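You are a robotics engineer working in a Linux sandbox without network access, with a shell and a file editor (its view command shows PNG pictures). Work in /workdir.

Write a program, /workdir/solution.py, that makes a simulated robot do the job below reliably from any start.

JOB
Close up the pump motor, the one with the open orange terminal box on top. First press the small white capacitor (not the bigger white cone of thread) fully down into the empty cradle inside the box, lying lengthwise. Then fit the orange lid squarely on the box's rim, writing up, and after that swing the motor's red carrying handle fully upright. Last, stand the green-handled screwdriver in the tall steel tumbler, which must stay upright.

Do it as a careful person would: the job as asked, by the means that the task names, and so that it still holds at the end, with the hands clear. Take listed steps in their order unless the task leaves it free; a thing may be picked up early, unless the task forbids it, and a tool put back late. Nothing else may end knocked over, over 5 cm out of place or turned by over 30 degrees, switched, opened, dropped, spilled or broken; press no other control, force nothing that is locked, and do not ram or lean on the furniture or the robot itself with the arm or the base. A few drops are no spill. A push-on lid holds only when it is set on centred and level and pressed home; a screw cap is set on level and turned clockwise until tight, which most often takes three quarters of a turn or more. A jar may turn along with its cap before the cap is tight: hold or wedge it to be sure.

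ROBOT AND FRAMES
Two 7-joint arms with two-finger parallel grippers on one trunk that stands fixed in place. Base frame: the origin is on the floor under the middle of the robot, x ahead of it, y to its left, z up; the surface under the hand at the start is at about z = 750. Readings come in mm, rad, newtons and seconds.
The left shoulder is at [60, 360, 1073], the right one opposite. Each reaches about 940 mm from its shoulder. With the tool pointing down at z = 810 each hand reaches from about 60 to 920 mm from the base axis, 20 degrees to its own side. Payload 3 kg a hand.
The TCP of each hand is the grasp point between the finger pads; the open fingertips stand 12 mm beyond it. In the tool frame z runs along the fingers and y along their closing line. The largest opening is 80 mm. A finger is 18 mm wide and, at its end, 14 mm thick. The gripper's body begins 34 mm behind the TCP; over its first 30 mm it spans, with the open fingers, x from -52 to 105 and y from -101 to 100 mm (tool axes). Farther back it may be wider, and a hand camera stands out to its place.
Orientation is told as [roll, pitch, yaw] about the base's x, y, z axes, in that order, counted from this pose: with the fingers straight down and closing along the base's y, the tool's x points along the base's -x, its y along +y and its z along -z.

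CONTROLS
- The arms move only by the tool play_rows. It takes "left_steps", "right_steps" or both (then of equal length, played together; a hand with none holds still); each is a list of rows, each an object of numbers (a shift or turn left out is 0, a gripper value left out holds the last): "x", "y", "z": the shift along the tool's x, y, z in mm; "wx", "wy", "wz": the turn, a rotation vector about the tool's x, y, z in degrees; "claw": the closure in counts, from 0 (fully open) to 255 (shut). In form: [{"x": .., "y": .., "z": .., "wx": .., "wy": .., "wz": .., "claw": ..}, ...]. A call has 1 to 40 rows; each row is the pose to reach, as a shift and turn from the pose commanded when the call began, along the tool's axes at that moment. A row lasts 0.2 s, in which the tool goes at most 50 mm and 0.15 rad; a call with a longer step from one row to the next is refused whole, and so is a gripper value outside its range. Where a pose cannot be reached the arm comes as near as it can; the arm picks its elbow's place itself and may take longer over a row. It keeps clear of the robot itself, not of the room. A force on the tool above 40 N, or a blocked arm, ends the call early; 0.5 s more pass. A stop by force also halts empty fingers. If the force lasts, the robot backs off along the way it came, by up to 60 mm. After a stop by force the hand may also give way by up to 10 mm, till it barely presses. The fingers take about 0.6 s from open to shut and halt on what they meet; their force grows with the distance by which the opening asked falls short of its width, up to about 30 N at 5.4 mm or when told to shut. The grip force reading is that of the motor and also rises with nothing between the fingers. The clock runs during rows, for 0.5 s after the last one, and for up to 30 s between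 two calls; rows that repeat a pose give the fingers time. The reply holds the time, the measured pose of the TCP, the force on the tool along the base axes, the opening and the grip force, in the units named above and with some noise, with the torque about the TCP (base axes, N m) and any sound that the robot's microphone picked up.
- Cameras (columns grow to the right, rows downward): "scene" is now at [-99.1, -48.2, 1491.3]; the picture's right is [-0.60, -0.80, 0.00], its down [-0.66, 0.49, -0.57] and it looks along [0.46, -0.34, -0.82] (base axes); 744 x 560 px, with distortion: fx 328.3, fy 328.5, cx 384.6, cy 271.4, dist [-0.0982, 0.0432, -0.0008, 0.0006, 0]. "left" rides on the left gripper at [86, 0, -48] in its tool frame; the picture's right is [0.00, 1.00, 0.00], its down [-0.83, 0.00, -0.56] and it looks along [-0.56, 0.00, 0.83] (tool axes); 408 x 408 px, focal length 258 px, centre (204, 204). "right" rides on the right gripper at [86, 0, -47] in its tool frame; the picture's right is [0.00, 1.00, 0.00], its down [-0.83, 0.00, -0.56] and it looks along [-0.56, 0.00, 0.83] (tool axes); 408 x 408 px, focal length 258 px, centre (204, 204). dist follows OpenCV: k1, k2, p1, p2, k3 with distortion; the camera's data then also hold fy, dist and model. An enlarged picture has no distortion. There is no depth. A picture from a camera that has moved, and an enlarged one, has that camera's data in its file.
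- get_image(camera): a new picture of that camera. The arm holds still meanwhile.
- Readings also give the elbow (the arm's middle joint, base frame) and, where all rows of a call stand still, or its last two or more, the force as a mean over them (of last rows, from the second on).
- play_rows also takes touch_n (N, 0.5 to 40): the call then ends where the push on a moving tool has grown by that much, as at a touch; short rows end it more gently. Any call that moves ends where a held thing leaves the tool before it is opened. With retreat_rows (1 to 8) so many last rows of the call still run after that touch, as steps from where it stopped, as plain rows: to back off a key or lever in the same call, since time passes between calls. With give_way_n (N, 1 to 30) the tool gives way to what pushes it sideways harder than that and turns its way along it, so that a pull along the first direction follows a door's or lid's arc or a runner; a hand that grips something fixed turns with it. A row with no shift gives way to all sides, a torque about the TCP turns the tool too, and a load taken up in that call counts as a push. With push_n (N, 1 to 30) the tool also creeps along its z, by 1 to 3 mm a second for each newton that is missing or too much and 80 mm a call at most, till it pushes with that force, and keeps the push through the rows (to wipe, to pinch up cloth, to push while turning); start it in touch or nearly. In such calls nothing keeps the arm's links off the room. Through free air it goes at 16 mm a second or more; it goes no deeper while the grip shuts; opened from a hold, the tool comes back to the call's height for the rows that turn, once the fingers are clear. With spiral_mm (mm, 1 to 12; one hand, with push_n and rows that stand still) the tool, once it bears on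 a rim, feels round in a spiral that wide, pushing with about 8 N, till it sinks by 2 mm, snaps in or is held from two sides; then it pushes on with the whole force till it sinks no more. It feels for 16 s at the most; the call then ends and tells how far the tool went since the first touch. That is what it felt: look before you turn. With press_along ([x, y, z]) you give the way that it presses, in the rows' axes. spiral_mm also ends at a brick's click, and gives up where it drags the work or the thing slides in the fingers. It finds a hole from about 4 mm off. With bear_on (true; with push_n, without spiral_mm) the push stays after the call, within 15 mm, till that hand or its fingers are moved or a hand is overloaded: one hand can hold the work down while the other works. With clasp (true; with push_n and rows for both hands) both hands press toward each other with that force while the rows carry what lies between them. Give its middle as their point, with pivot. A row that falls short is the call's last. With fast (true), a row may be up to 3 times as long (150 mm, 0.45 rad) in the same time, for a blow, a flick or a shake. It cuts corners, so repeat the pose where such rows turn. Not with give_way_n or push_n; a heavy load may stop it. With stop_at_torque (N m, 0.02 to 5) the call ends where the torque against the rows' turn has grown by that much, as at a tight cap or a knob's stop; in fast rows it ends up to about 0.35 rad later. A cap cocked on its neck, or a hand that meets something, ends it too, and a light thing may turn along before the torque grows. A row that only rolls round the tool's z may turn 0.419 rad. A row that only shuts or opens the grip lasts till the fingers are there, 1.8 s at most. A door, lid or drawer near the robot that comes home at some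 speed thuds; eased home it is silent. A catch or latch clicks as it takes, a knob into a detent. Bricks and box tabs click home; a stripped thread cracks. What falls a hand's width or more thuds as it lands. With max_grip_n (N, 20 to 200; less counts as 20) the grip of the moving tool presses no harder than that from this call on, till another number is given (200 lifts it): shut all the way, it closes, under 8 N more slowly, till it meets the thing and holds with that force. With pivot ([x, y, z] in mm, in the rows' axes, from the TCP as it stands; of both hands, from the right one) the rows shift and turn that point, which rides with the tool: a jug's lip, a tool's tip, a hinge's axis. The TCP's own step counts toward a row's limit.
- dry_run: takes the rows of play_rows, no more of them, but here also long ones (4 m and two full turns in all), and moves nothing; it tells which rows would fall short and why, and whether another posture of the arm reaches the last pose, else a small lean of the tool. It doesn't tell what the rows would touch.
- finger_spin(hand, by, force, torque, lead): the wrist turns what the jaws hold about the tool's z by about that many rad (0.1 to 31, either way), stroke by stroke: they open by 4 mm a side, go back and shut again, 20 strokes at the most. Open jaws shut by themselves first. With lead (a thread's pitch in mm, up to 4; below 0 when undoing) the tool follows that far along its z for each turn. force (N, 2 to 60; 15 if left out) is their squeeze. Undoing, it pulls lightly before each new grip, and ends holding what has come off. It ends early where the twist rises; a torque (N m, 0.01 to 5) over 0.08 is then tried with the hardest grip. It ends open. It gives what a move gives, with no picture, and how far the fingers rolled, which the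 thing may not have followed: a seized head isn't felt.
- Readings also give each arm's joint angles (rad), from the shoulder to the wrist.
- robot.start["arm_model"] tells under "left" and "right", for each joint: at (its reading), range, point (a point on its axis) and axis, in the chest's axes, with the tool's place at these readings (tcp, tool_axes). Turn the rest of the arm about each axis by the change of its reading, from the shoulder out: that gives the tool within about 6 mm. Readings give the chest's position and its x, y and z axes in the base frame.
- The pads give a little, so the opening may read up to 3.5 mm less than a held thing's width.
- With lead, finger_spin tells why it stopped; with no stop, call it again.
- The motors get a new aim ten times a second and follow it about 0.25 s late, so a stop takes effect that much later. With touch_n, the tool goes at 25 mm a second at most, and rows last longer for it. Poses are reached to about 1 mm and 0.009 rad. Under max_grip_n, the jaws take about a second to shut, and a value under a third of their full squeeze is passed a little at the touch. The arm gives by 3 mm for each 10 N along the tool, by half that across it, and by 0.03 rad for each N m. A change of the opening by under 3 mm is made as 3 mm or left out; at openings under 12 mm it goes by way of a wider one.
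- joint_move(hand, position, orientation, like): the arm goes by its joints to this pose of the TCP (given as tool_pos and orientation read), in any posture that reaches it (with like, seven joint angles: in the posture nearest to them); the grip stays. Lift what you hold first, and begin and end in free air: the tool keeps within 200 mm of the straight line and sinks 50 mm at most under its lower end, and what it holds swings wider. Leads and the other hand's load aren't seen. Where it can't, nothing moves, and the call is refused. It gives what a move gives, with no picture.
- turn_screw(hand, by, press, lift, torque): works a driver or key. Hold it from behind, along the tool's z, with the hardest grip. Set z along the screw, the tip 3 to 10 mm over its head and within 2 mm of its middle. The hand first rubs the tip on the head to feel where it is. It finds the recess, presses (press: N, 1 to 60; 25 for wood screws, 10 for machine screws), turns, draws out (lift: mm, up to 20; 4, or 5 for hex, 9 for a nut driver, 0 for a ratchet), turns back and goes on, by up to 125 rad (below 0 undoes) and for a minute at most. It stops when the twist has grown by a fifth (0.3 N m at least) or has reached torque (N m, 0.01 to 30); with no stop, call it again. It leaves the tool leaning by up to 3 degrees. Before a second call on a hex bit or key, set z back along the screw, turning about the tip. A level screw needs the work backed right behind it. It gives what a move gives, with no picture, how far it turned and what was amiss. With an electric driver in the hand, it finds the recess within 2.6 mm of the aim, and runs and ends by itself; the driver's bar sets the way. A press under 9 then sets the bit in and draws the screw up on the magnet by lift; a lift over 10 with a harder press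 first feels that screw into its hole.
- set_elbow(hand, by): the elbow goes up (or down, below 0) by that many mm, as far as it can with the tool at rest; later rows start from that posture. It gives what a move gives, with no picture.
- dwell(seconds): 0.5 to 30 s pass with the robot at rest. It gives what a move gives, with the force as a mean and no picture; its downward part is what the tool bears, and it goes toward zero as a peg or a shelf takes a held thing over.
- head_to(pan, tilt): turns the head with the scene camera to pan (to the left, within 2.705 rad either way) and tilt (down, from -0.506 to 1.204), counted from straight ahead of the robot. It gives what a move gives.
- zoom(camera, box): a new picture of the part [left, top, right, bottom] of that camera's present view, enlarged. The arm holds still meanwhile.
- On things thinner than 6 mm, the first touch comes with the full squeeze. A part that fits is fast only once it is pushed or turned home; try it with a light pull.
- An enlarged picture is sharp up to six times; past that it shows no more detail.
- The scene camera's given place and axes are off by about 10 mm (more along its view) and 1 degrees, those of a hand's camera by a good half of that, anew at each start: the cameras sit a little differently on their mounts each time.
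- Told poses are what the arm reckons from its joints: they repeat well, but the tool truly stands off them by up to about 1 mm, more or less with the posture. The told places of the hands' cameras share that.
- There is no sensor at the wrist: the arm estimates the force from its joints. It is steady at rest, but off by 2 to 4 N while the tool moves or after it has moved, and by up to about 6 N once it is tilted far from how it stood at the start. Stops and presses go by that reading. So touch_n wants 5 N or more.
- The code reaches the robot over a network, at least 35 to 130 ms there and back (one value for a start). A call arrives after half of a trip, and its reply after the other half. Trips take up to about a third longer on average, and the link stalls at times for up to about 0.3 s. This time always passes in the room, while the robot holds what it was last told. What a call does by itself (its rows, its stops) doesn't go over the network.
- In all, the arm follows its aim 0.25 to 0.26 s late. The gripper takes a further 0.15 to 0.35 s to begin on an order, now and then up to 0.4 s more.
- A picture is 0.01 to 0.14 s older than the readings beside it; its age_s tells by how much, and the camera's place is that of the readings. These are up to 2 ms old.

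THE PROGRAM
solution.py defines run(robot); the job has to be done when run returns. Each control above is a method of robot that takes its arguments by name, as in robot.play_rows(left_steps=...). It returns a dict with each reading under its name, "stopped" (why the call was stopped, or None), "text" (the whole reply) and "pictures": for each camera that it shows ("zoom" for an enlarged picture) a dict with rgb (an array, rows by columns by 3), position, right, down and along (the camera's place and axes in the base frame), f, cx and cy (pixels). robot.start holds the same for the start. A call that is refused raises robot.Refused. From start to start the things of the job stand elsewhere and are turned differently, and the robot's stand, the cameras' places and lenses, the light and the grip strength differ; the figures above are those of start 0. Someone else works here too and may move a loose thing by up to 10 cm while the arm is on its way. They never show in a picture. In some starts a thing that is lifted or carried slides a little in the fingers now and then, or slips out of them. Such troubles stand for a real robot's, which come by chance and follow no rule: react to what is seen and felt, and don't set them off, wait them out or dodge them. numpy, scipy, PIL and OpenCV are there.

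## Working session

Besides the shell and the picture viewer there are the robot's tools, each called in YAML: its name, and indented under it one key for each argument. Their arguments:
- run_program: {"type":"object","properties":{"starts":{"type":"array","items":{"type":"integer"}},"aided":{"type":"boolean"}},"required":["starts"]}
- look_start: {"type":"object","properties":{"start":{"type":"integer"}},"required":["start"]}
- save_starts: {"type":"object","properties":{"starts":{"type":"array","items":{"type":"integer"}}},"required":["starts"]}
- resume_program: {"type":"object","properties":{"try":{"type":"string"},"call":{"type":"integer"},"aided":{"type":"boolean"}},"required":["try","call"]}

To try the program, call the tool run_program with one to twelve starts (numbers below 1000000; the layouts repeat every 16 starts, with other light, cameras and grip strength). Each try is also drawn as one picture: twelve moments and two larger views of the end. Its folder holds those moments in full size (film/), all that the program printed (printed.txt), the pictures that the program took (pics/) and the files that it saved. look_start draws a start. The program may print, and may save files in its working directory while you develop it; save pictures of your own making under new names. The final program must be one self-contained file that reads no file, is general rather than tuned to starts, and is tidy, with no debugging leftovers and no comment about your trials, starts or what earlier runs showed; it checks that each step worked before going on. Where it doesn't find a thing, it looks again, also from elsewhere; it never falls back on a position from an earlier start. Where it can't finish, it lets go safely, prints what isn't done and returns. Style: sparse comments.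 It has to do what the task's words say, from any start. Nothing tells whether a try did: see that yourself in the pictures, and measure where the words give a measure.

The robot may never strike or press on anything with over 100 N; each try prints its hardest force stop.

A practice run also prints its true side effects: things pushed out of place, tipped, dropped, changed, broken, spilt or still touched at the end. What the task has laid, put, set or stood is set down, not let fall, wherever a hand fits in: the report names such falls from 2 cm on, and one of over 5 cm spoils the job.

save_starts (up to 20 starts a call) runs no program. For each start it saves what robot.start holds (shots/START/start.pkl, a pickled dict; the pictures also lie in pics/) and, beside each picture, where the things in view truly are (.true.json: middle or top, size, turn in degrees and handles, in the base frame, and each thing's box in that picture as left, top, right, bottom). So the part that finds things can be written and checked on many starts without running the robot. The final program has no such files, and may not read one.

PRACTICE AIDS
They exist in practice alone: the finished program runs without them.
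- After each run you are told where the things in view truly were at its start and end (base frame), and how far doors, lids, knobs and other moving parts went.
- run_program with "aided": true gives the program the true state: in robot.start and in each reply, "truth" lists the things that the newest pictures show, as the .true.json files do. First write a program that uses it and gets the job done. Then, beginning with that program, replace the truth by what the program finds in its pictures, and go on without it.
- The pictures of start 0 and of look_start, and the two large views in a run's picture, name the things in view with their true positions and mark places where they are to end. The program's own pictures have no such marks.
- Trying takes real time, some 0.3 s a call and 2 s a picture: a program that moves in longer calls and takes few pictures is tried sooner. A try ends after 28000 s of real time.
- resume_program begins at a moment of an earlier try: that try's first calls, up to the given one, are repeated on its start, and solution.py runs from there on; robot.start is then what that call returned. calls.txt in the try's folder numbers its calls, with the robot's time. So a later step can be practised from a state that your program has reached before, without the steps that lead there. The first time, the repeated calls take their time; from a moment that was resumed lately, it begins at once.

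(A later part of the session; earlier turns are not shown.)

```bash
cd /workdir && cat src/p6_plan.py src/p7_look.py
```

```text
# ---------------------------------------------------------------- choosing grips

def crowding(gap, wanted=14):
    return max(0.0, wanted - gap) ** 2 / 10


def hand_gap(option, cloud, least):
    if min(option['arm'].slack(*pose) for leg in option['legs'] for pose in leg) < 0:
        return -math.inf
    gap = 30
    _, first, *rest = option['legs'][0]
    for pose in [first] + densify(first, rest, 35, 0.2):
        gap = min(gap, clearance(*pose, option['width'], cloud))
        if gap < least:
            break
    return gap


def link_gap(option, tree):
    arm = option['arm']
    plan = arm.plan(option['legs'])
    if plan is None:
        return -math.inf
    return min((np.minimum(tree.query(balls)[0], balls[:, 2] - TABLE - 50) - radii).min()
               for balls, radii in map(arm.chain.links, plan[1]))


def choose(options, cloud, least=3):
    """The cheapest option that is in reach and clear of the cloud, or None.

    An option is a dict with arm, cost, width and legs (lists of poses that the hand passes on straight lines).
    Narrow gaps add to the cost; they are only measured for options that come to the head of the queue.
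    """
    queue = sorted((option['cost'], n, 0, option) for n, option in enumerate(options))
    tree, tries = cKDTree(cloud), collections.Counter()
    while queue:
        cost, n, stage, option = heapq.heappop(queue)
        if stage == 2:
            return option
        stance = option['arm'].side, b''.join(leg[-1][1].round(3).tobytes() for leg in option['legs'])
        if tries[stance] >= 2 or len(tries) >= 150:
            continue
        if stage == 0:
            gap = hand_gap(option, cloud, least)
            if gap >= least:
                heapq.heappush(queue, (cost + crowding(gap), n, 1, option))
        else:
            tries[stance] += 1
            gap = link_gap(option, tree)
            if gap >= 8:
                heapq.heappush(queue, (cost + crowding(gap, 60) / 40, n, 2, option))
    return None


def capacitor_grips(arms, motor, centre, yaw):
    """By its two ends, so that the terminals come to face the contacts."""
    for arm, side, pitch in itertools.product(arms, (90, -90), (0, 12, 25, -12)):
        lean = pitch if abs(pitch) < 20 else 0
        R, placed = tool(yaw + side, pitch), tool(motor.yaw + side, lean)
        p, over = centre + 5 * UP, motor.at(0, -14, 0)
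        yield dict(arm=arm, cost=abs(pitch) / 3 + norm(p - arm.shoulder) / 200, width=80, side=side, pitch=lean,
                   legs=[[(p + 75 * UP, R), (p, R)], [(over + 60 * UP, placed), (over, placed)]])


def lid_grips(arms, motor, centre, yaw):
    """By the raised tab at one end, with the lid pointing away from the camera."""
    for arm, end, way, pitch in itertools.product(arms, (0, 180), (0, 180), (0, 10, -10)):
        R, placed = tool(yaw + end, pitch), tool(motor.yaw + way, pitch)
        p = centre + 20.5 * UP - (48 + abs(pitch) / 8) * heading(yaw + end)
        over = motor.at(0, 0, 19) - 48 * heading(motor.yaw + way)
        yield dict(arm=arm, cost=abs(pitch) + norm(p - arm.shoulder) / 200 + way / 900, width=68, yaw=yaw + end,
                   legs=[[(p + 70 * UP, R), (p, R)], [(over + 60 * UP, placed), (over, placed)]])


def lid_twists(arms, motor, centre, yaw, cloud):
    """Two fingertips on its top turn the lid till the hand has room at one of its ends."""
    away = unit(unit((centre - motor.centre) * [1, 1, 0]) + 0.4 * EX)
    for angle, slide in itertools.product((25, -25, 40, -40, 55, -55, 70, -70), (0, 12, 24)):
        moved = centre + slide * away
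        room = max(clearance(*o['legs'][0][1], 68, cloud) for o in lid_grips(arms[:1], motor, moved, yaw + angle)
                   if o['cost'] < 9)
        sweep = min(np.linalg.norm((cloud - moved)[cloud[:, 2] < TABLE + 45, :2], axis=1), default=99) - 62
        if room < 8:
            continue
        for arm, start in itertools.product(arms, range(0, 360, 15)):
            p, q = centre + (LID_TOP + 12) * UP + 8 * away, moved + (LID_TOP + 12) * UP + 8 * away
            leg = [(p + 50 * UP, tool(start)), (p, tool(start)), (q, tool(start + angle * 0.2)),
                   (q, tool(start + angle * 1.1))]
            cost = abs(angle) / 20 + slide / 8 + crowding(room, 22) + crowding(sweep, 6) + norm(p - arm.shoulder) / 200
            yield dict(arm=arm, cost=cost, width=36, legs=[leg])


def handle_pose(motor, angle, grip):
    """The tool on the handle's bar; it turns less than the handle, which rolls between the pads."""
    tilt = grip['tilt'] - (HANDLE_FOLDED - angle) * grip['follow']
    R = motor.axes @ turn(EX, -tilt) @ tool(grip['side'], grip['pitch'])
    return motor.bar(angle, grip['u']) - 3 * R[:, 2], R


def handle_grips(arms, motor):
    for arm, side, pitch, tilt, u in itertools.product(arms, (0, 180), (0, 15, 30, 45, 55, -15, -30),
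                                                       (48, 52, 58, 66), (26, 31, -28)):
        grip = dict(side=side, pitch=pitch, tilt=tilt, u=u, follow=0.6)
        swing = [handle_pose(motor, angle, grip) for angle in np.linspace(motor.handle, 0, 6)]
        p, R = swing[0]
        yield dict(grip, arm=arm, cost=abs(pitch) / 12 + abs(tilt - 52) / 10 + (u < 0) * 5 + crowding(arm.slack(p, R), 15),
                   width=18, legs=[[(p - 55 * R[:, 2], R)] + swing])


def tumbler_cloud(centre):
    return drum_cloud(TUMBLER_RADIUS, 0, TUMBLER_HEIGHT)[:, ::-1] + [centre[0], centre[1], TABLE]


def standing_poses(arm, tip, along, tumbler, watcher):
    """Ways to stand the driver, whose tip and axis are given in the tool frame.

    It leans on one finger, which lowers it onto the rim as the hand opens.
    """
    across = unit(np.cross(EY, along))
    own = np.c_[along, across, np.cross(along, across)]
    entry = np.array([tumbler[0], tumbler[1], TABLE + TUMBLER_HEIGHT])
    for azimuth, side in itertools.product(range(0, 360, 15), (90, -90)):
        level = heading(azimuth) * math.copysign(1, across[2])
        upright = np.c_[-UP, level, np.cross(-UP, level)] @ own.T
        R = turn(heading(azimuth + side + 90), 18) @ upright
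        p = entry + (TUMBLER_FLOOR - TUMBLER_HEIGHT) * UP - 17 * heading(azimuth + side) - R @ tip
        leg = [(entry + 35 * UP - upright @ tip, upright), (entry - 45 * UP - upright @ tip, upright),
               (p + 8 * UP, R), (p, R), (p - 55 * R[:, 2], R)]
        cramp = max(0, arm.slack(*leg[-1]) - CRAMPED + 50) / 15
        screened = max(0, abs(abs(wrap(azimuth - bearing(watcher - entry))) - 75) - 25) / 2
        cost = abs(wrap(azimuth - bearing(tumbler - arm.shoulder))) / 40 + cramp + screened
        yield dict(arm=arm, cost=cost, width=60, legs=[leg])


def driver_grips(arms, centre, yaw):
    """Across the handle near its butt, above any wires; the shaft is drawn out backward before it is lifted."""
    along = heading(yaw)
    tip = centre + DRIVER_TIP * along
    stances = [(0, -10), (0, 0), (0, -18), (180, 20), (180, 30)]
    for arm, (flip, pitch), roll, back, draw in itertools.product(arms, stances, (0, 4, 8), (14, 6), (65, 30)):
        inward = heading(bearing(arm.shoulder - centre))
        outward = -math.copysign(1, inward @ heading(yaw + flip + 90))
        R = tool(yaw + flip, pitch, roll * outward)
        p = centre - back * along
        p[2] = TABLE + max(1 + fingertip_depth(R, 34), 6.5 - 12 * R[2, 2])
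        p = p + R[:, 1] * [1, 1, 0] * ((centre - p) @ R[:, 1])
        tipped = turn(heading(yaw + 90), 8)
        lifted = tip + 2 * UP + tipped @ (p - tip)
        drawn = lifted - draw * along + inward * draw / 4
        leg = [(p + 70 * UP, R), (p, R), (lifted, tipped @ R), (drawn, tipped @ R),
               (drawn + 110 * UP + 20 * inward - 15 * along, tipped @ R)]
        cost = roll ** 2 / 25 + abs(pitch + 10) / 12 + (14 - back) / 4 + (65 - draw) / 4
        yield dict(arm=arm, cost=cost + crowding(arm.slack(p, R), 8), width=34, legs=[leg])


def driver_rakes(arms, centre, yaw, distance):
    """The outer finger pulls the handle nearer: from behind it or, at full stretch, pressed on its top."""
    along = heading(yaw)
    depths = ((7, 3, 0), (12, 2, 1), (17, 0, 5), (21, None, 9))
    for arm, way, pitch, roll in itertools.product(arms, range(0, 180, 10), range(-25, 26, 5), range(-21, 22, 3)):
        R = tool(way, pitch, roll)
        out = heading(yaw + 90) * math.copysign(1, heading(yaw + 90) @ (centre - arm.shoulder))
        if abs(R[:, 1] @ out) < 0.6 or R[:, 2] @ out < 0 or arm.slack(centre + 25 * UP - 45 * out, R) < 0:
            continue
        outward = R[:, 1] * np.sign(R[:, 1] @ out)
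        for width, (height, margin, penalty) in itertools.product((80, 60, 40), depths):
            finger = lattice([-9, 0, 9], [-7, 0, 7], np.linspace(-12, 12, 9)) @ R.T + (width / 2 + 7) * outward
            corner = finger[np.argmin(finger[:, 2] + 1e-3 * np.abs(finger @ along))]
            lift = height - DRIVER_AXIS - corner[2]
            if lift + DRIVER_AXIS - fingertip_depth(R, width) < 6:
                continue
            beside = finger[finger[:, 2] + lift < GRIP_RADIUS]
            behind = np.sqrt(np.maximum(GRIP_RADIUS ** 2 - (beside[:, 2] + lift) ** 2, 0)) - beside @ out
            across = -1 - corner @ out if margin is None else behind.max() + margin
            for back in (18, 6, -6):
                p = centre + lift * UP + across * out - (back + corner @ along) * along
                if not 2 < arm.slack(p, R) < 45:
                    continue
                cost = penalty + (abs(pitch) + abs(roll) + abs(back)) / 12 + 8 * (1 - outward @ out)
                closing = min(width - 28, 1.5 * distance)
                for flip in (0, 180):
                    Q = R @ turn(UP, flip)
                    yield dict(arm=arm, cost=cost + crowding(arm.slack(p, R), 8), width=width, on_top=margin is None,
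                               closing=closing, pull=closing / 2 * outward - (distance + (margin or 0)) * out,
                               legs=[[(p + 50 * UP - 8 * out, Q), (p, Q)]])


# ---------------------------------------------------------------- looking

def view_pose(target, distance, yaw, slant=0, aside=15):
    """The camera looks at the target from above, over the tops of the fingers."""
    R = tool(yaw, CAMERA_TILT - aside - slant)
    toward = UP * math.cos(math.radians(slant)) - heading(yaw) * math.sin(math.radians(slant))
    return target + distance * toward - R @ CAMERA_AT, R


def zoom_box(pixels, size):
    low, high = pixels.min(0), pixels.max(0)
    span = size * min(1, max(((high - low) / size).max(), 1 / 6))
    corner = np.clip((low + high - span) / 2, 0, size - span)
    return [int(v) for v in np.r_[corner, corner + span]]


Kind = collections.namedtuple('Kind', 'name spots least see extent paint body share', defaults=[None] * 5)
CAPACITOR = Kind('capacitor', capacitor_spots, 0.3, see_capacitor, (-38, 44, 24, 44), paleness, CAPACITOR_BODY, 0.55)
LID = Kind('lid', lid_spots, 0.12, see_lid, (-66, 66, 54, 42), redness, LID_BODY, 0.35)
DRIVER = Kind('screwdriver', driver_spots, 0.1, see_driver, (-44, 62, 22, 34), greenness, DRIVER_BODY, 0.5)
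TUMBLER = Kind('tumbler', tumbler_spots, 0.3, see_tumbler, (-50, 50, 50, 140))
BOX = Kind('terminal box', box_spots, 0.12)


def clutter_round(pictures, kind, thing, motor):
    cloud = clutter_cloud(pictures, thing.centre)
    q, (back, front, side, top) = (cloud - thing.centre) @ turn(UP, thing.yaw), kind.extent
    own = (q[:, 0] > back) & (q[:, 0] < front) & (np.abs(q[:, 1]) < side) & (cloud[:, 2] < TABLE + top)
    return cloud[~own & ~motor.covers(cloud)]


class Station:
    """The robot at the bench: one arm works while the other stays parked."""

    def __init__(self, robot):
        self.robot, self.state = robot, dict(robot.start)
        self.arms = [Arm(robot, side, self.state) for side in ('left', 'right')]
        self.active, self.motor, self.scene = None, None, None

    def other(self, arm):
        return self.arms[1 - self.arms.index(arm)]

    def free_arm(self):
        return min(self.arms, key=lambda arm: (bool(arm.load), arm is not self.active))

    def park(self, arm):
        """Out of the way; with a load, over the bench."""
        if arm.load:
            arm.park(self.motor.centre + [40, math.copysign(560, arm.shoulder[1]), 165])
        else:
            arm.park(arm.berth)

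    def use(self, arm):
        for other in self.arms:
            if other is not arm:
                self.park(other)
        self.active = arm
        return arm

    def snap(self, arm, target=None, radius=None):
        p, R = arm.pose
        if target is None:
            return Picture(self.robot.get_image(camera=arm.side)['pictures'][arm.side], R, arm.mount)
        q = (target - p) @ R - CAMERA_AT
        data = self.robot.start['pictures'][arm.side]
        scale, size = data['f'] / (q @ CAMERA_ALONG), np.array(np.shape(data['rgb'])[1::-1])
        middle = size / 2 + scale * np.array([q[1], q @ np.cross(CAMERA_ALONG, EY)])
        box = zoom_box(middle + np.array([[-1], [1]]) * radius * scale, size)
        return Picture(self.robot.zoom(camera=arm.side, box=box)['pictures']['zoom'], R, arm.mount)

    def watch(self, arm, target, radius):
        """A view from the side, by a parked hand."""
        arm.travel(arm.berth, tool(bearing(target - arm.berth), -35))
        return self.snap(arm, target, radius)

    def try_over(self, target, distance, arm=None, yaw=None, slant=0, sidestep=0, beside=0):
        """Bring a hand camera over the target, with room for a step to each side. Gives the arm, or None."""
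        arms = [arm] if arm else [a for a in self.arms if not a.load]
        arms.sort(key=lambda a: norm(a.shoulder - target) - 120 * (a is self.active))
        for extra, arm in itertools.product((0, 15, 30), arms):
            first = arm.yaw if yaw is None else yaw
            for change in sorted(range(-160, 181, 20), key=abs):
                p, R = view_pose(target, distance, first + change, slant + extra)
                p = p + beside * R[:, 1]
                p[2] = max(p[2], CRUISE - 15 + max(0, -(arm.carried @ R[2]).min()))
                leg = [(q, R) for q in [p] + self.sidesteps(arm, p, sidestep)]
                if 10 < arm.slack(p, R) < CRAMPED and arm.plan([leg]):
                    self.use(arm).travel(p, R)
                    return arm
        return None

    def go_over(self, *args, **options):
        arm = self.try_over(*args, **options)
        if arm is None:
            raise Failed('no camera can be brought there')
        return arm

    @staticmethod
    def sidesteps(arm, p, length):
        return [p + length * heading(bearing(arm.shoulder - p) + side) for side in (45, -45)]

    def scene_views(self):
        self.use(None)
        if self.scene is None:
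            self.state.update(self.robot.head_to(pan=0.0, tilt=0.8))
            self.scene = Picture(self.robot.get_image(camera='scene')['pictures']['scene'])
        for y in (0, -440, 440):
            pixels = self.scene.project(lattice([300, 1020], [y - 300, y + 300], [TABLE, TABLE + 120]))
            box = zoom_box(pixels, np.array(self.scene.rgb.shape[1::-1]))
            yield Picture(self.robot.zoom(camera='scene', box=box)['pictures']['zoom']), np.array([650, y, TABLE]), 370

    def hand_views(self):
        for x, y in ((480, -420), (780, -380), (780, -40), (480, 0), (480, 400), (780, 340)):
            centre = np.array([x, y, TABLE])
            arm = self.try_over(centre, 480)
            if arm:
                yield self.snap(arm, centre, 270), centre, 240

    def guesses(self, kind, hint):
        """Places worth a close look: the hint, then what the scene camera shows, then what a sweep shows."""
        if hint is not None:
            yield hint
        for views in (self.scene_views, self.hand_views):
            spots = [(score - self.remoteness(thing.centre), thing.centre) for view in views()
                     for score, thing in kind.spots(*view) if score > kind.least and not self.hidden(view[0], thing)]
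            tried = []
            for score, centre in sorted(spots, key=lambda spot: -spot[0]):
                if score > 0 and len(tried) < 7 and all(norm(centre - other) > 70 for other in tried):
                    tried.append(centre)
                    yield centre

    def remoteness(self, point):
        return max(0, min(norm((point - arm.shoulder)[:2]) for arm in self.arms) - 760) / 400

    def hidden(self, picture, thing):
        behind = picture.on_plane(picture.project(thing.centre[None]), RIM - 15)
        return self.motor is not None and self.motor.covers(behind, 0)[0]

    def find(self, kind, hint=None):
        """Where the thing is, and a cloud of all else round it."""
        for guess in self.guesses(kind, hint):
            for _ in range(3):
                arm = self.try_over(guess * [1, 1, 0] + TABLE * UP, 370, sidestep=45)
                thing = arm and kind.see(self.snap(arm, guess, 150), guess, 140)
                if thing is None or norm((thing.centre - guess)[:2]) < 45:
                    break
                guess = thing.centre
            if thing is None:
                continue
            pictures = [self.snap(arm)]
            for p in self.sidesteps(arm, arm.aim[0], 45):
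                arm.move(p)
                pictures.append(self.snap(arm))
            if kind is TUMBLER and not all(see_tumbler(picture, thing.centre, 43) for picture in pictures):
                continue
            return thing, clutter_round(pictures, kind, thing, self.motor)
        raise Failed(f'the {kind.name} is not to be seen')

    def survey(self):
        """Find the box, and measure the hand cameras' mounts against it."""
        for guess in self.guesses(BOX, None):
            arm = self.try_over(guess, 300)
            pattern = arm and see_box(self.snap(arm, guess, 130), guess, 125)
            if pattern:
                break
        else:
            raise Failed('the terminal box is not to be seen')
        middle, yaw, _ = pattern
        views = []
        for arm in sorted(self.arms, key=lambda a: a is not self.active):
            views += itertools.islice(self.box_views(arm, middle, yaw), 3)
        mounts, middle, yaw, misses = calibrate(views, middle, yaw)
        if misses.max() > 8:
            mounts, middle, yaw, _ = calibrate([v for v, miss in zip(views, misses) if miss < misses.max()], middle, yaw)
        for arm, mount in zip(self.arms, mounts):
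            arm.mount = mount
        self.motor = Motor(middle, yaw)

    def box_views(self, arm, middle, yaw):
        way = -np.sign(arm.shoulder[1])
        stations = ((0, 200, 28), (85, 280, 25), (170, 200, 0), (120, 240, 12), (40, 320, 0), (0, 260, 10))
        for change, distance, slant in stations:
            self.go_over(middle, distance, arm, bearing(middle - arm.shoulder) + way * change, slant)
            picture = self.snap(arm, middle, 95)
            pattern = hole_pattern(picture, middle, 85, 0.1)
            if pattern:
                yield self.arms.index(arm), picture, facing(pattern, yaw)[2]

    def sight_holes(self, arm, z):
        """Middle and heading of the four holes, of the box or of the lid on it, or None."""
        motor = self.motor
        for change, distance, slant in ((0, 200, 0), (30, 260, 15), (-30, 330, 0)):
            self.go_over(motor.centre, distance, arm, arm.yaw + change, slant)
            picture = self.snap(arm, motor.centre, distance * 0.5)
            pattern = hole_pattern(picture, [*motor.centre[:2], z], distance * 0.45, 0.04)
            if pattern:
                return Thing(*facing(pattern, motor.yaw)[:2])
        return None

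    def sight_box(self, arm):
        box = self.sight_holes(arm, self.motor.centre[2])
        if box is None:
            raise Failed('the terminal box is not to be seen')
        self.motor.place(*box)
```

```bash
cd /workdir && cat src/p8_job.py
```

```text
# ---------------------------------------------------------------- the job

CRADLE_V, CAPACITOR_SEATED = -14.3, -16.0


class Job(Station):
    def __init__(self, robot):
        super().__init__(robot)
        self.last_seen, self.blocked = {}, []
        self.at_tumbler, self.driver_hold = None, None

    def locate(self, kind):
        thing, clutter = self.find(kind, self.last_seen.get(kind.name))
        self.last_seen[kind.name] = thing.centre
        return thing, np.vstack([clutter, self.motor.cloud()])

    def choose(self, options, cloud, least=3):
        """Poses where the hand has met something unseen come last."""
        def retried(option):
            p, R = option['legs'][0][1]
            return any(norm(p - q) < 7 and norm(np.cross(R[:, 1], Q[:, 1])) < 0.3 for q, Q in self.blocked)

        return choose((dict(option, cost=option['cost'] + 30 * retried(option)) for option in options), cloud, least)

    def approach(self, option):
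        arm = self.use(option['arm'])
        arm.travel(*option['legs'][0][0], width=option['width'])
        return arm

    def recheck(self, arm, kind, thing):
        """The small correction from a last look before the hand goes down."""
        picture = self.snap(arm)
        seen, share = fit_lying(picture, kind.paint(picture.rgb), kind.body, thing)
        print(f'recheck {share:.2f} {(seen.centre - thing.centre).round(1)} {seen.yaw - thing.yaw:.1f}')
        if share < kind.share or norm(seen.centre - thing.centre) > 6 or abs(seen.yaw - thing.yaw) > 5:
            raise Failed(f'the {kind.name} is no longer where it was')
        return seen.centre - thing.centre

    def descend(self, arm, p, short=1.5):
        if arm.feel(p, step=5) and norm(arm.pose[0] - p) > short:
            self.blocked.append((p, arm.aim[1]))
            raise Failed('something is in the way of the hand')

    def grip(self, arm, low, high, carried=None):
        arm.set_width(0)
        if not low < arm.opening < high:
            raise Failed(f'the grip closed to {arm.opening:.0f} mm')
        arm.load = arm.opening
        if carried is not None:
            arm.carried, arm.taken_at = carried, arm.aim

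    def touch(self, arm, p):
        """Set the fingertips lightly on a top that they should meet with the TCP at p; gives how much higher it is."""
        arm.move(p + 24 * UP, step=15)
        if not arm.feel(p - 5 * UP):
            raise Failed('the fingers met nothing')
        self.press(arm, 8, 3)
        return arm.pose[0][2] - p[2]

    def press(self, arm, force, rows=7):
        arm.play([arm.aim] * rows, push_n=force)

    def capacitor_slide(self, arm, origin, axes):
        """How far it has slid between the pads, in the base frame."""
        picture, (p, R) = self.snap(arm), arm.pose

        def place(by):
            return p + R @ slid(origin, by), R @ turn(EY, by[2]) @ axes

        by, share = fit_outline(picture, paleness(picture.rgb), CAPACITOR_BODY, place, np.zeros(3),
                                (10, 6, 3.5, 2), (0.1, 10, 0.1, 1))
        print(f'in hand {by.round(1)} share {share:.2f}')
        return R @ (slid(origin, by) - origin) * (share > 0.3)

    def drag(self, arm, by, degrees=0.0, force=8):
        p, R = arm.aim
        arm.play([(p, R), (p + by, turn(UP, degrees) @ R)], step=2, angle=0.05, push_n=force)

    def attempt(self, step, tries):
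        for _ in range(tries):
            try:
                step()
                return True
            except (Failed, self.robot.Refused) as trouble:
                print(f'{step.__name__}: {trouble}')
            try:
                self.withdraw()
            except (Failed, self.robot.Refused) as trouble:
                print(f'withdrawing: {trouble}')
        return False

    def withdraw(self):
        """Put back what the hand holds, let go and get clear."""
        arm = self.active
        if arm is None:
            return
        if arm.taken_at:
            p, R = arm.taken_at
            with contextlib.suppress(Dropped):
                arm.travel(p + 110 * UP + 20 * heading(bearing(arm.shoulder - p)), R)
                if not arm.feel(p + 50 * UP, touch=10, step=5):
                    arm.feel(p - 2 * UP, touch=10, step=5)
        if arm.opening < 74:
            arm.set_width(arm.opening + (10 if arm.opening < 60 else 5))
        p, R = arm.aim
        if p[2] < CRUISE - 20:
            arm.feel(p - 45 * R[:, 2], touch=15, step=5)
        if not arm.plan([[arm.aim]]):
            self.park(arm)

    def finish(self):
        for arm in self.arms:
            if arm.load:
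                self.use(arm)
                self.withdraw()
        self.use(None)

    # ------------------------------------------------------------ capacitor

    def fit_capacitor(self):
        arm = self.active
        capacitor = self.capacitor_in_box(arm) if CAPACITOR.name in self.last_seen else None
        if capacitor is None:
            arm, side, pitch = self.take_capacitor()
            self.lay_capacitor(arm, side, pitch)
        self.seat_capacitor(arm)

    def capacitor_in_box(self, arm):
        centre = self.motor.at(0, CRADLE_V, CAPACITOR_SEATED)
        arm = self.go_over(centre, 215, arm)
        return see_capacitor(self.snap(arm, centre, 80), centre, 45, centre[2])

    def take_capacitor(self):
        thing, cloud = self.locate(CAPACITOR)
        middle = thing.centre + CAPACITOR_BLADES / 2 * heading(thing.yaw)
        option = self.choose(capacitor_grips(self.arms, self.motor, middle, thing.yaw), cloud)
        if option is None:
            raise Failed('no room to grip the capacitor')
        arm = self.approach(option)
        p, R = option['legs'][0][1]
        p = p + self.recheck(arm, CAPACITOR, thing)
        arm.move(p + 35 * UP)
        self.descend(arm, p)
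        self.grip(arm, 56, 68, lattice([-16, 16], [0], [21]))
        arm.shift(40 * UP, step=8)
        return arm, option['side'], option['pitch']

    def lay_capacitor(self, arm, side, pitch):
        motor = self.motor
        arm.travel(motor.at(0, 0, CRUISE - RIM + 40), tool(motor.yaw + side, pitch))
        self.sight_box(arm)
        R, p = tool(motor.yaw + side, pitch), motor.at(-0.5, CRADLE_V, 0.5)
        arm.travel(p + 40 * UP, R)
        off = self.capacitor_slide(arm, R.T @ (-5 * UP - CAPACITOR_BLADES / 2 * motor.u), R.T @ motor.axes)
        p = p - np.clip(off @ motor.v, -8, 2.5) * motor.v
        arm.move(p + 22 * UP)
        self.descend(arm, p, short=3)
        arm.set_width(arm.opening + 4)
        arm.feel(p + 30 * UP, touch=12, step=5)

    def seat_capacitor(self, arm):
        motor = self.motor
        cradle, pressed = motor.at(0, CRADLE_V, CAPACITOR_SEATED), False
        for _ in range(5):
            thing = self.capacitor_in_box(arm)
            if thing is None:
                raise Failed('the capacitor is not in the box')
            u, v, _ = (thing.centre - cradle) @ motor.axes
            askew = wrap(thing.yaw - motor.yaw, 180)
            print(f'capacitor u {u:.1f} v {v:.1f} askew {askew:.1f}')
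            if pressed and abs(v) < 3 and abs(askew) < 6:
                return
            top = thing.centre + (CAPACITOR_RADIUS + 12) * UP
            self.level_hand(arm, top, [motor.yaw + 90, motor.yaw - 90], 0)
            if self.touch(arm, top) > 1.8 or abs(v) > 3 or abs(askew) > 6:
                # Blades that lie on the contacts come free when it is eased away from them.
                self.drag(arm, -max(u + 5, 2) * motor.u - v * motor.v, -askew)
            self.press(arm, 28)
            print(f'height {arm.pose[0][2] - top[2]:.1f}')
            pressed = arm.pose[0][2] - top[2] < 1.8
            arm.shift(45 * UP, step=15)
        raise Failed('the capacitor is not down in its cradle')

    def level_hand(self, arm, p, yaws, width):
        """Bring the hand over p with its fingers straight down."""
        for yaw in sorted(yaws, key=lambda yaw: abs(wrap(yaw - arm.yaw))):
            if arm.plan([[(p + 50 * UP, tool(yaw)), (p, tool(yaw))]]):
                arm.travel(p + 50 * UP, tool(yaw), width=width)
                return
        raise Failed('out of reach')

    # ------------------------------------------------------------ lid

    def fit_lid(self):
        arm = self.active
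        if not self.motor.lid_on:
            arm, option = self.take_lid()
            self.lay_lid(arm, option['legs'][1][1][1])
        self.seat_lid(arm)

    def take_lid(self):
        for _ in range(4):
            thing, cloud = self.locate(LID)
            option = self.choose(lid_grips(self.arms, self.motor, *thing), cloud, 8)
            if option:
                break
            self.twist_lid(thing, cloud)
        else:
            raise Failed('no room to grip the lid')
        arm = self.approach(option)
        p, R = option['legs'][0][1]
        p, outward = p + self.recheck(arm, LID, thing), -3 * heading(option['yaw'])
        arm.move(p + outward + 30 * UP)
        self.descend(arm, p + outward)
        arm.move(p, step=3)
        self.grip(arm, 50, 59, lattice([-104, 8], [-43, 43], [21]))
        self.snap(arm)
        arm.shift(40 * UP, step=5)
        return arm, option

    def twist_lid(self, thing, cloud):
        option = choose(lid_twists(self.arms, self.motor, *thing, cloud), cloud)
        if option is None:
            raise Failed('no room to grip the lid')
        arm = self.approach(option)
        _, (p, R), *rest = option['legs'][0]
        self.recheck(arm, LID, thing)
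        arm.move(p + 15 * UP)
        if not arm.feel(p - 4 * UP) or arm.pose[0][2] > p[2] + 5:
            raise Failed('the fingers missed the lid')
        sink = (arm.aim[0][2] - p[2]) * UP
        arm.play([arm.aim] * 2 + [(q + sink, Q) for q, Q in rest], step=3, angle=0.07, push_n=10)
        arm.shift(40 * UP, step=15)

    def lay_lid(self, arm, R):
        motor = self.motor
        arm.travel(motor.at(0, 0, CRUISE - RIM + 40), R)
        self.sight_box(arm)
        R = turn(UP, wrap(motor.yaw - swing_twist(R)[1], 180)) @ R
        p = motor.at(0, 0, 20.5 - LID_LIP) - 51 * heading(swing_twist(R)[1])
        arm.travel(p + 30 * UP, R)
        self.snap(arm)
        if arm.feel(p - 1.5 * UP, touch=5) and arm.pose[0][2] > p[2] + 16:
            raise Failed('something is in the way of the lid')
        arm.set_width(66)
        motor.lid_on = True
        arm.move(arm.aim[0] + 40 * UP - 4 * heading(swing_twist(R)[1]), step=10)

    def seat_lid(self, arm):
        motor = self.motor
        foot, pressed = motor.at(0, 0, -LID_LIP), False
        for _ in range(5):
            lid = self.sight_holes(arm, foot[2] + LID_FLANGE)
            if lid is None:
                raise Failed('the lid is not to be seen on the box')
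            off, askew = (lid.centre - foot) * [1, 1, 0], wrap(lid.yaw - motor.yaw, 180)
            print(f'lid off {(off @ motor.axes).round(1)} askew {askew:.1f}')
            if pressed and np.abs(off @ motor.axes).max() < 2.2 and abs(askew) < 2:
                return
            top = foot + off + (LID_TOP + 12) * UP
            self.level_hand(arm, top, motor.yaw + np.array([90, -90, 0, 180]), 40)
            before = self.touch(arm, top)
            # Rubbed to and fro, it drops in; if its lip has not caught, it stays off centre.
            p, R = arm.aim
            rubs = [(0, 0, 0), (3.5, 0, 2), (-3.5, 0, -2), (0, 0, 0), (0, 3.5, 0), (0, -3.5, 0), (0, 0, 0), (5, 0, 0)]
            arm.play([(p - off + u * motor.u + v * motor.v, turn(UP, twist - askew) @ R) for u, v, twist in rubs],
                     step=2, angle=0.03, push_n=8)
            pressed = arm.pose[0][2] - top[2] < 1.5
            print(f'lid height {before:.1f} {arm.pose[0][2] - top[2]:.1f}')
            if pressed:
                arm.shift(2 * UP)
                self.press(arm, 22)
            arm.shift(40 * UP, step=15)
        raise Failed('the lid does not sit squarely')

    # ------------------------------------------------------------ handle

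    def sight_handle(self):
        motor, arm = self.motor, self.free_arm()
        for distance, slant in ((270, 12), (300, 30)):
            pictures = []
            for v in (65, 0):
                along_bar = motor.yaw + (0 if abs(wrap(arm.yaw - motor.yaw)) < 90 else 180)
                self.go_over(motor.at(0, v), distance, arm, along_bar, slant)
                pictures.append(self.snap(arm, motor.at(0, 25), 120))
            angle = handle_angle(pictures, motor)
            print('handle angle', angle)
            if angle is not None:
                motor.handle = max(angle, 0) if angle < HANDLE_FOLDED - 11 else HANDLE_FOLDED
                return
        raise Failed('the handle is not to be seen')

    def raise_handle(self):
        for _ in range(3):
            self.sight_handle()
            if self.motor.handle < 3.5:
                return
            self.swing_handle()
        raise Failed('the handle does not stay upright')

    def swing_handle(self):
        motor = self.motor
        option = self.choose(handle_grips([arm for arm in self.arms if not arm.load], motor), motor.cloud(False), 6)
        if option is None:
            raise Failed('no room to grip the handle')
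        arm = self.approach(dict(option, width=27))
        p, R = handle_pose(motor, motor.handle, option)
        arm.move(p - 22 * R[:, 2])
        self.descend(arm, p, short=4)
        self.grip(arm, 9, 24)
        if not arm.play([handle_pose(motor, a, option) for a in np.arange(motor.handle, 7, -4)], step=6, touch_n=18):
            arm.play([handle_pose(motor, a, option) for a in np.arange(min(motor.handle, 7), -4, -1)], touch_n=9)
        arm.set_width(30)
        motor.handle = 0
        arm.shift(-50 * arm.aim[1][:, 2], step=12)

    # ------------------------------------------------------------ screwdriver

    def ready_driver(self):
        """Where the upright handle would bar the long reach to it, one hand takes it beforehand."""
        motor = self.motor
        closed = Motor(motor.centre, motor.yaw)
        closed.lid_on, closed.handle = True, 0
        for _ in range(5):
            thing, cloud = self.locate(DRIVER)
            if self.choose(driver_grips(self.arms, *thing), np.vstack([cloud, closed.cloud()])):
                return
            spare = [arm for arm in self.arms if choose(handle_grips([self.other(arm)], motor), motor.cloud(False), 6)]
            option = self.choose(driver_grips(spare, *thing), cloud)
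            if option:
                self.take_driver(thing, option)
                return
            self.rake_driver(thing, cloud)

    def driver_grip(self):
        for _ in range(4):
            thing, cloud = self.locate(DRIVER)
            option = self.choose(driver_grips(self.arms, *thing), cloud)
            if option:
                return thing, option
            self.rake_driver(thing, cloud)
        raise Failed('no room to grip the screwdriver')

    def rake_driver(self, thing, cloud):
        slack = max(min(option['arm'].slack(*pose) for pose in option['legs'][0])
                    for option in driver_grips(self.arms, *thing))
        option = self.choose(driver_rakes(self.arms, *thing, np.clip(12 - slack, 12, 32)), cloud, 0)
        if option is None:
            raise Failed('the screwdriver is out of reach')
        arm = self.approach(option)
        p = option['legs'][0][1][0] + self.recheck(arm, DRIVER, thing)
        arm.move(p + 18 * UP)
        self.descend(arm, p - 4 * option['on_top'] * UP, short=9 if option['on_top'] else 5)
        print('rake', slack, p, arm.pose[0], option['on_top'])
        if option['on_top']:
            self.press(arm, 6, 3)
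        p = arm.aim[0]
        for part in np.arange(1, 7) / 6:
            arm.move(p + part * option['pull'], step=3, width=option['width'] - part * option['closing'])
        arm.set_width(arm.opening + 6)
        arm.shift(30 * UP, step=5)

    def take_driver(self, thing, option):
        arm = self.approach(option)
        shift = self.recheck(arm, DRIVER, thing)
        _, (p, R), *away = option['legs'][0]
        arm.move(p + shift + 30 * UP)
        self.descend(arm, p + shift, short=3)
        origin, axes = R.T @ (thing.centre + shift - arm.aim[0]) * [1, 0, 1], R.T @ turn(UP, thing.yaw)
        self.driver_hold = origin, axes
        self.grip(arm, 16, 27, np.array([origin + DRIVER_TIP * axes[:, 0]]))
        if arm.play([(q + shift, Q) for q, Q in away], step=5, touch_n=12):
            raise Failed('the screwdriver is caught')
        arm.taken_at = p + shift + away[1][0] - away[0][0], R
        return arm

    def stand_driver(self):
        arm = next((arm for arm in self.arms if arm.load), None)
        if arm is None and self.driver_stands():
            return
        tumbler, cloud = self.locate(TUMBLER)
        arm = arm or self.take_driver(*self.driver_grip())
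        for _ in range(3):
            tumbler = self.sight_tumbler(arm, tumbler)
            if self.lower_driver(arm, tumbler, np.vstack([cloud, tumbler_cloud(tumbler.centre)])):
                break
        else:
            raise Failed("the tip does not meet the tumbler's floor")
        if not self.driver_stands():
            raise Failed('the screwdriver is not standing in the tumbler')

    def driver_stands(self):
        if TUMBLER.name not in self.last_seen:
            return False
        centre, arm = self.last_seen[TUMBLER.name], self.free_arm()
        pictures = [self.snap(self.go_over(centre, 280, arm, slant=slant), centre, 130) for slant in (0, 22)]
        tumbler = see_tumbler(pictures[0], centre, 120, 0.65)
        return tumbler is not None and stands_in(pictures, tumbler)

    def sight_tumbler(self, arm, tumbler):
        """A last look, past the driver in the hand."""
        for beside in (80, -80, 0):
            self.go_over(tumbler.centre, 300, arm, beside=beside)
            seen = see_tumbler(self.snap(arm, tumbler.centre, 160), tumbler.centre, 150)
            if seen:
                self.last_seen[TUMBLER.name] = seen.centre
                return seen
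        raise Failed('the tumbler is not to be seen')

    def hover_driver(self, arm, tumbler, cloud):
        """Bring the tip over the tumbler, allowing for how the driver now lies in the hand. Gives the way down."""
        watcher = self.other(arm)
        for _ in range(4):
            origin, axes = self.driver_hold
            tip = arm.carried[0]
            stand = choose(standing_poses(arm, tip, axes[:, 0], tumbler.centre, watcher.berth), cloud)
            if stand is None:
                raise Failed('no room at the tumbler')
            self.use(arm).travel(*stand['legs'][0][0])
            by = see_held_driver(self.watch(watcher, arm.pose[0] - 30 * UP, 130), arm.pose, origin, axes)
            if by is not None:
                self.driver_hold = origin, axes = slid(origin, by), turn(EY, by[2]) @ axes
                arm.carried = np.array([origin + DRIVER_TIP * axes[:, 0]])
            if norm(arm.carried[0] - tip) < 14:
                return [(p + R @ (tip - arm.carried[0]), R) for p, R in stand['legs'][0]]
        raise Failed('the screwdriver keeps sliding in the fingers')

    def lower_driver(self, arm, tumbler, cloud):
        over, entered, leaning, (floor, R), _ = self.hover_driver(arm, tumbler, cloud)
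        touched = arm.play([over, entered, leaning, (floor - 12 * UP, R)], step=5, touch_n=6)
        print('stand', touched, arm.pose[0] - floor)
        if not touched or norm(arm.pose[0] - floor) > 12:
            arm.play([entered] * int(arm.aim[0][2] < entered[0][2]) + [over], step=10)
            return False
        for width in (26, 34, 44, 60):
            arm.set_width(width)
        arm.shift(-55 * arm.aim[1][:, 2], step=12)
        return True


def run(robot):
    job = Job(robot)
    steps = [('finding the motor', job.survey, 2), ('the capacitor', job.fit_capacitor, 6), ('the lid', job.fit_lid, 6),
             (None, job.ready_driver, 4), ('the handle', job.raise_handle, 4), ('the screwdriver', job.stand_driver, 6)]
    for n, (name, step, tries) in enumerate(steps):
        if not job.attempt(step, tries) and name:
            print('Not done:', ', '.join(name for name, _, _ in steps[n:] if name))
            break
    job.attempt(job.finish, 2)
```

```bash
cd /workdir && ls && ls shots | wc -l && ls shots | tr '\n' ' ' && cat dev/lib.py && cat dev/hooks.py dev/trace.py dev/tr.sh dev/ed.py dev/v.py
```

```text
__pycache__
dev
pics
runs
shots
solution.py
src
start0
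tab.py
16
0 1 10 11 12 13 14 15 2 3 4 5 6 7 8 9 import sys,glob,os
for f in sorted(glob.glob('/workdir/src/p*.py')): exec(compile(open(f).read(),f,'exec'))
exec(open('/workdir/dev/hooks.py').read())
def ld(f,mount=None):
    d=pickle.load(open(f if f.endswith('.pkl') else f+'.pkl','rb')); p=Picture(d['data'],d['R'],mount); p.meta=d; return p
def show(ims,cols,name='/workdir/pics/v.png'):
    H=max(i.shape[0] for i in ims); W=max(i.shape[1] for i in ims)
    M=np.zeros((H*((len(ims)+cols-1)//cols),W*cols,3),np.uint8)
    for k,i in enumerate(ims):
        i=np.clip(i,0,255).astype(np.uint8)
        if i.ndim==2: i=np.dstack([i]*3)
        M[k//cols*H:k//cols*H+i.shape[0],k%cols*W:k%cols*W+i.shape[1]]=i
    cv2.imwrite(name,M[:,:,::-1])
np.set_printoptions(suppress=True,precision=2,linewidth=200)
def lp(f):
    d=pickle.load(open(f,'rb')); p=Picture(d['data'],d['R'],d['mount']); p.meta=d; return p
def pics(D,who=''): return [lp(f) for f in sorted(glob.glob(f'/workdir/runs/{D}/p[0-9]*{who}*.pkl'))]
def pic(D,n): return lp(glob.glob(f'/workdir/runs/{D}*/p{n:03d}_*.pkl')[0])
def cloud_view(p,cloud,c,half=220):
    pl=Plan([c[0],c[1],TABLE],half,1.0); im=p.sample(pl.points).copy(); top={}
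    for q in cloud[np.argsort(cloud[:,2])]:
        j,i=np.round(q[:2]-pl.centre[:2]).astype(int)+pl.count; h=min(1,(q[2]-TABLE)/150); cv2.circle(im,(int(j),int(i)),1,(255*h,255*(1-h),255*(1-h)*0.3+200*h*(q[2]>TABLE+120)),-1)
    return im[::-1]
def outline(p,pts,im=None,col=(0,255,0),s=1):
    im=cv2.resize(p.rgb,None,fx=s,fy=s) if im is None else im
    px=(p.project(pts)+0.5)*s-0.5; cv2.polylines(im,[np.round(cv2.convexHull(px.astype(np.float32))).astype(int)],True,col); return im
def true_axes(t): return turn(UP,t['yaw'])@turn(EY,t.get('tilt',0))
class Fake:
    def __init__(s,n): s.start=pickle.load(open(f'/workdir/shots/{n}/start.pkl','rb'))
def parked(n=0):
    r=Fake(n); st=dict(r.start); arms=[Arm(r,h,st) for h in('left','right')]
    for a in arms:
        pl=a.plan([[(np.array([330,640*np.sign(a.shoulder[1]),1137.]),tool(0))]]); st[a.side+'_joint angles']=pl[1][-1]; a.aim=pl[0][-1]
    return arms
def refind(D,kind,k=0):
    """the k-th find of that kind in a run: thing, cloud, motor"""
    import re
    L=open(glob.glob(f'/workdir/runs/{D}*/trace.txt')[0]).read().split('\n'); idx=[i for i,l in enumerate(L) if l=='> find '+kind.name][k]
    j=next(i for i in range(idx,len(L)) if L[i].startswith('< find')); n=int(next(L[i] for i in range(j,0,-1) if L[i][:1].isdigit() and ' [' in L[i] and ' F ' in L[i]).split()[0])
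    v=[float(x) for x in re.findall(r'-?\d+\.\d+',L[j])]; thing=Thing(np.array(v[:3]),v[3]); ps=[pic(D,n+d) for d in(-3,-1,1)]; mo=Motor(*ps[0].meta['motor'])
    return thing,clutter_round(ps,kind,thing,mo),mo,ps
def why(options,cloud,least,top=8):
    out=[]; c=collections.Counter()
    for o in options:
        a=o['arm']; sl=min(a.slack(*p) for l in o['legs'] for p in l)
        if sl<0: c['slack']+=1; continue
        _,f,*rest=o['legs'][0]; g=min(clearance(*p,o['width'],cloud) for p in [f]+densify(f,rest,35,0.2)); out.append((o['cost']+crowding(g)+100*(g<least),g,sl,o))
    out.sort(key=lambda x:x[0]); print(dict(c),len(out),sum(x[1]>=least for x in out))
    for cst,g,sl,o in out[:top]:
        a=o['arm']; pl=a.plan(o['legs']); s='noIK'; p,R=o['legs'][0][1]
        if pl: b,rr=a.chain.links(pl[1][-1]); s=(round((b[:,2]-rr).min()),min(round(np.linalg.norm(cloud-x,axis=1).min()-y) for x,y in zip(b,rr)))
        print(f'{a.side[0]} c{cst:.1f} gap{g:.0f} slack{sl:.0f} yaw{swing_twist(R)[1]:.0f}',R[:,2].round(2),p.round(),s,{k:v for k,v in o.items() if k in('side','pitch','tilt','u','on_top')})

import pickle,time
def T(r,name):
    for t in r.get('truth') or []:
        if t['name']==name: return t

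def dump(name,data,R=None,truth=None,**kw):
    pickle.dump(dict(data=data,R=R,truth=truth,**kw),open(name+'.pkl','wb')); cv2.imwrite(name+'.png',np.asarray(data['rgb'])[:,:,::-1])

# ---- development tracing
_NAMES={'new capacitor':'cap','terminal box lid':'lid','green screwdriver':'sd','steel tumbler':'tum','terminal box rim':'box'}
_log=open('trace.txt','w'); _G={}; _jl=open('joints.txt','w'); _n=[0]; _J=[None]
def L(*a):
    print(*a,file=_log); _log.flush()
def _f(v): return np.round(np.asarray(v,float),1).tolist()
class Proxy:
    def __init__(s,r): s._r=r; s.start=r.start; s.Refused=r.Refused; s.n=0
    def __getattr__(s,name):
        f=getattr(s._r,name)
        def g(**k):
            r=f(**k); s.n+=1; s.last=r; job=_J[0]; ch=[]
            for t in r.get('truth') or []:
                if t['name'] in('carrying handle','motor fan'): key,v=t['name'].split()[1],[t['now']]
                elif t['name'] in _NAMES: key,v=_NAMES[t['name']],list(t.get('centre') or t['top'])+[t.get('yaw',0),t.get('tilt',0)]
                else: continue
                if key in _G and np.abs(np.array(v)-_G[key]).max()>1.5:
                    a=job and job.active
                    if a and a.load and len(v)>1 and name=='play_rows':
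                        p=np.array(r[a.side+'_tool_pos']); R=Rotation.from_euler('xyz',r[a.side+'_orientation']).as_matrix()@DOWN
                        ch.append(f'{key} {v} inhand {_f((np.array(v[:3])-p)@R)}')
                    else: ch.append(f'{key} {v}')
                _G[key]=np.array(v,float)
            snd=[w for w in ('click','thud','crack','clatter','snap') if w in r.get('text','').lower()]
            if name=='play_rows':
                side='left' if 'left_steps' in k else 'right'
                _print(s.n,side,*r[side+'_joint angles'],*r[side+'_tool_pos'],*r[side+'_orientation'],file=_jl)
                L(s.n,'%.0fs'%r['time'],side[0],len(k[side+'_steps']),{a:b for a,b in k.items() if 'steps' not in a} or '',_f(r[side+'_tool_pos']),'F',_f(r[side+'_force']),'o',r[side+'_opening'],(r['stopped'] or '')[:60],*snd,*ch)
            elif ch or snd: L(s.n,name,*snd,*ch)
            return r
        return g
_P=Picture.__init__
def _pinit(self,data,tool_axes=None,mount=None):
    _P(self,data,tool_axes,mount); j=_J[0]; import sys as _s
    fr=_s._getframe(1); who=fr.f_code.co_name
    if who=='snap': who=fr.f_back.f_code.co_name
    nm=f'p{j.robot.n:03d}_{who}'; a=j.active; m=j.motor
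    pickle.dump(dict(data=data,R=tool_axes,mount=mount,truth=j.robot.last.get('truth'),pose=a and a.pose[0],motor=m and (m.centre,m.yaw)),open(nm+'.pkl','wb'))
Picture.__init__=_pinit
def _wrap(cls,name,show=None):
    f=getattr(cls,name)
    def g(self,*a,**k):
        L('>',name,*[x.name for x in a if isinstance(x,Kind)]); t0=time.process_time(); r=f(self,*a,**k)
        if show: L('<',name,show(self,r),'cpu %.1f'%(time.process_time()-t0))
        return r
    g.__name__=name; setattr(cls,name,g)
_wrap(Job,'find',lambda s,r:(_f(r[0].centre),round(float(r[0].yaw),1),len(r[1])))
_wrap(Job,'survey',lambda s,r:(_f(s.motor.centre),round(s.motor.yaw,1),[_f(a.mount) for a in s.arms]))
_wrap(Job,'sight_tumbler',lambda s,r:_f(r.centre))
_wrap(Job,'sight_box',lambda s,r:(_f(s.motor.centre),round(s.motor.yaw,1)))
for _k in [k for k in dir(Job) if k.split('_')[0] in('take','lay','seat','twist','raise','rake','stand','withdraw','ready','swing','lower')]: _wrap(Job,_k)
_choose=choose
def choose(options,cloud,least=3):
    t0=time.process_time(); o=_choose(options,cloud,least)
    if o is None: L('choose None','cpu %.1f'%(time.process_time()-t0))
    else:
        p,R=o['legs'][0][1]; L('choose',o['arm'].side,'cost %.1f gap %.0f links %.0f slack %.0f yaw %.0f'%(o['cost'],hand_gap(o,cloud,-99),link_gap(o,cKDTree(cloud)),o['arm'].slack(p,R),swing_twist(R)[1]),np.round(R[:,2],2),_f(p),'cpu %.1f'%(time.process_time()-t0))
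    return o
_I=Job.__init__
def _jinit(self,robot): _J[0]=self; _I(self,robot)
Job.__init__=_jinit
_run=run
_print=print
def print(*a,**k):
    if 'file' in k or not str(a[0]).startswith(('recheck','in hand','capacitor u','height','lid off','lid height','handle angle','rake','stand ','calls')) and a[0]!='stand': _print(*a,**k)
    if 'file' not in k: L('#',*a)
def run(robot):
    p=Proxy(robot); _run(p); print('calls',p.n,'time %.0f'%p.last['time']); _jl.close()
#!/bin/sh
# tr.sh run from to
awk -v a="$2" -v b="${3:-zzzz}" 'index($0,a){f=1} f&&index($0,b){exit} f' /workdir/runs/$1*/trace.txt | grep -v -E "^[0-9]+ [0-9]+s [lr] [0-9]+  .* o [0-9.]+ $" | sed -E 's/stopped in row ([0-9]+) \((left|right) hand\): (the force on the tool cha[a-z]* ?)?/STOP\1 /; s/\.0([],])/\1/g; s/, /,/g' | cut -c1-190
import glob
def rep(a,b,n=1):
    hits=[f for f in sorted(glob.glob('/workdir/src/p*.py')) if a in open(f).read()]
    assert len(hits)==1 and (n==0 or open(hits[0]).read().count(a)==n),(hits,a[:70])
    s=open(hits[0]).read(); open(hits[0],'w').write(s.replace(a,b))
def func(name,new):
    """replace a def (top level or method) by name"""
    import re
    hits=[]
    for f in sorted(glob.glob('/workdir/src/p*.py')):
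        s=open(f).read()
        for m in re.finditer(r'^( *)def '+name+r'\(',s,re.M):
            if len(m.group(1))<=4: hits.append((f,s,m))
    assert len(hits)==1,(name,len(hits))
    f,s,m=hits[0]; ind=len(m.group(1)); lines=s[m.start():].split('\n'); k=1
    while k<len(lines) and (not lines[k].strip() or len(lines[k])-len(lines[k].lstrip())>ind): k+=1
    while not lines[k-1].strip(): k-=1
    open(f,'w').write(s[:m.start()]+'\n'.join(([new.strip('\n')] if new else [])+lines[k+(0 if new else 1):]))
exec(open('/workdir/dev/lib.py').read())
ims=[]
for a in sys.argv[3:]:
    D,ns=a.split(':')
    for n in ns.split(','):
        p=pic(D,int(n)); s=int(sys.argv[2]); im=cv2.resize(p.rgb,(s,s*p.rgb.shape[0]//p.rgb.shape[1]),interpolation=cv2.INTER_AREA); cv2.putText(im,n,(3,14),0,0.5,(255,255,0)); ims.append(im)
show(ims,int(sys.argv[1]))
```

```bash
cd /workdir && ls tries 2>/dev/null | tail -50; ls -d */ | head -30; nproc; free -g; df -h /workdir
```

```text
__pycache__/
dev/
pics/
runs/
shots/
src/
start0/
2
               total        used        free      shared  buff/cache   available
Mem:               3           0           3           0           0           3
Swap:              0           0           0
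Filesystem      Size  Used Avail Use% Mounted on
/dev/vda        252G  5.0G   77G   7% /
```

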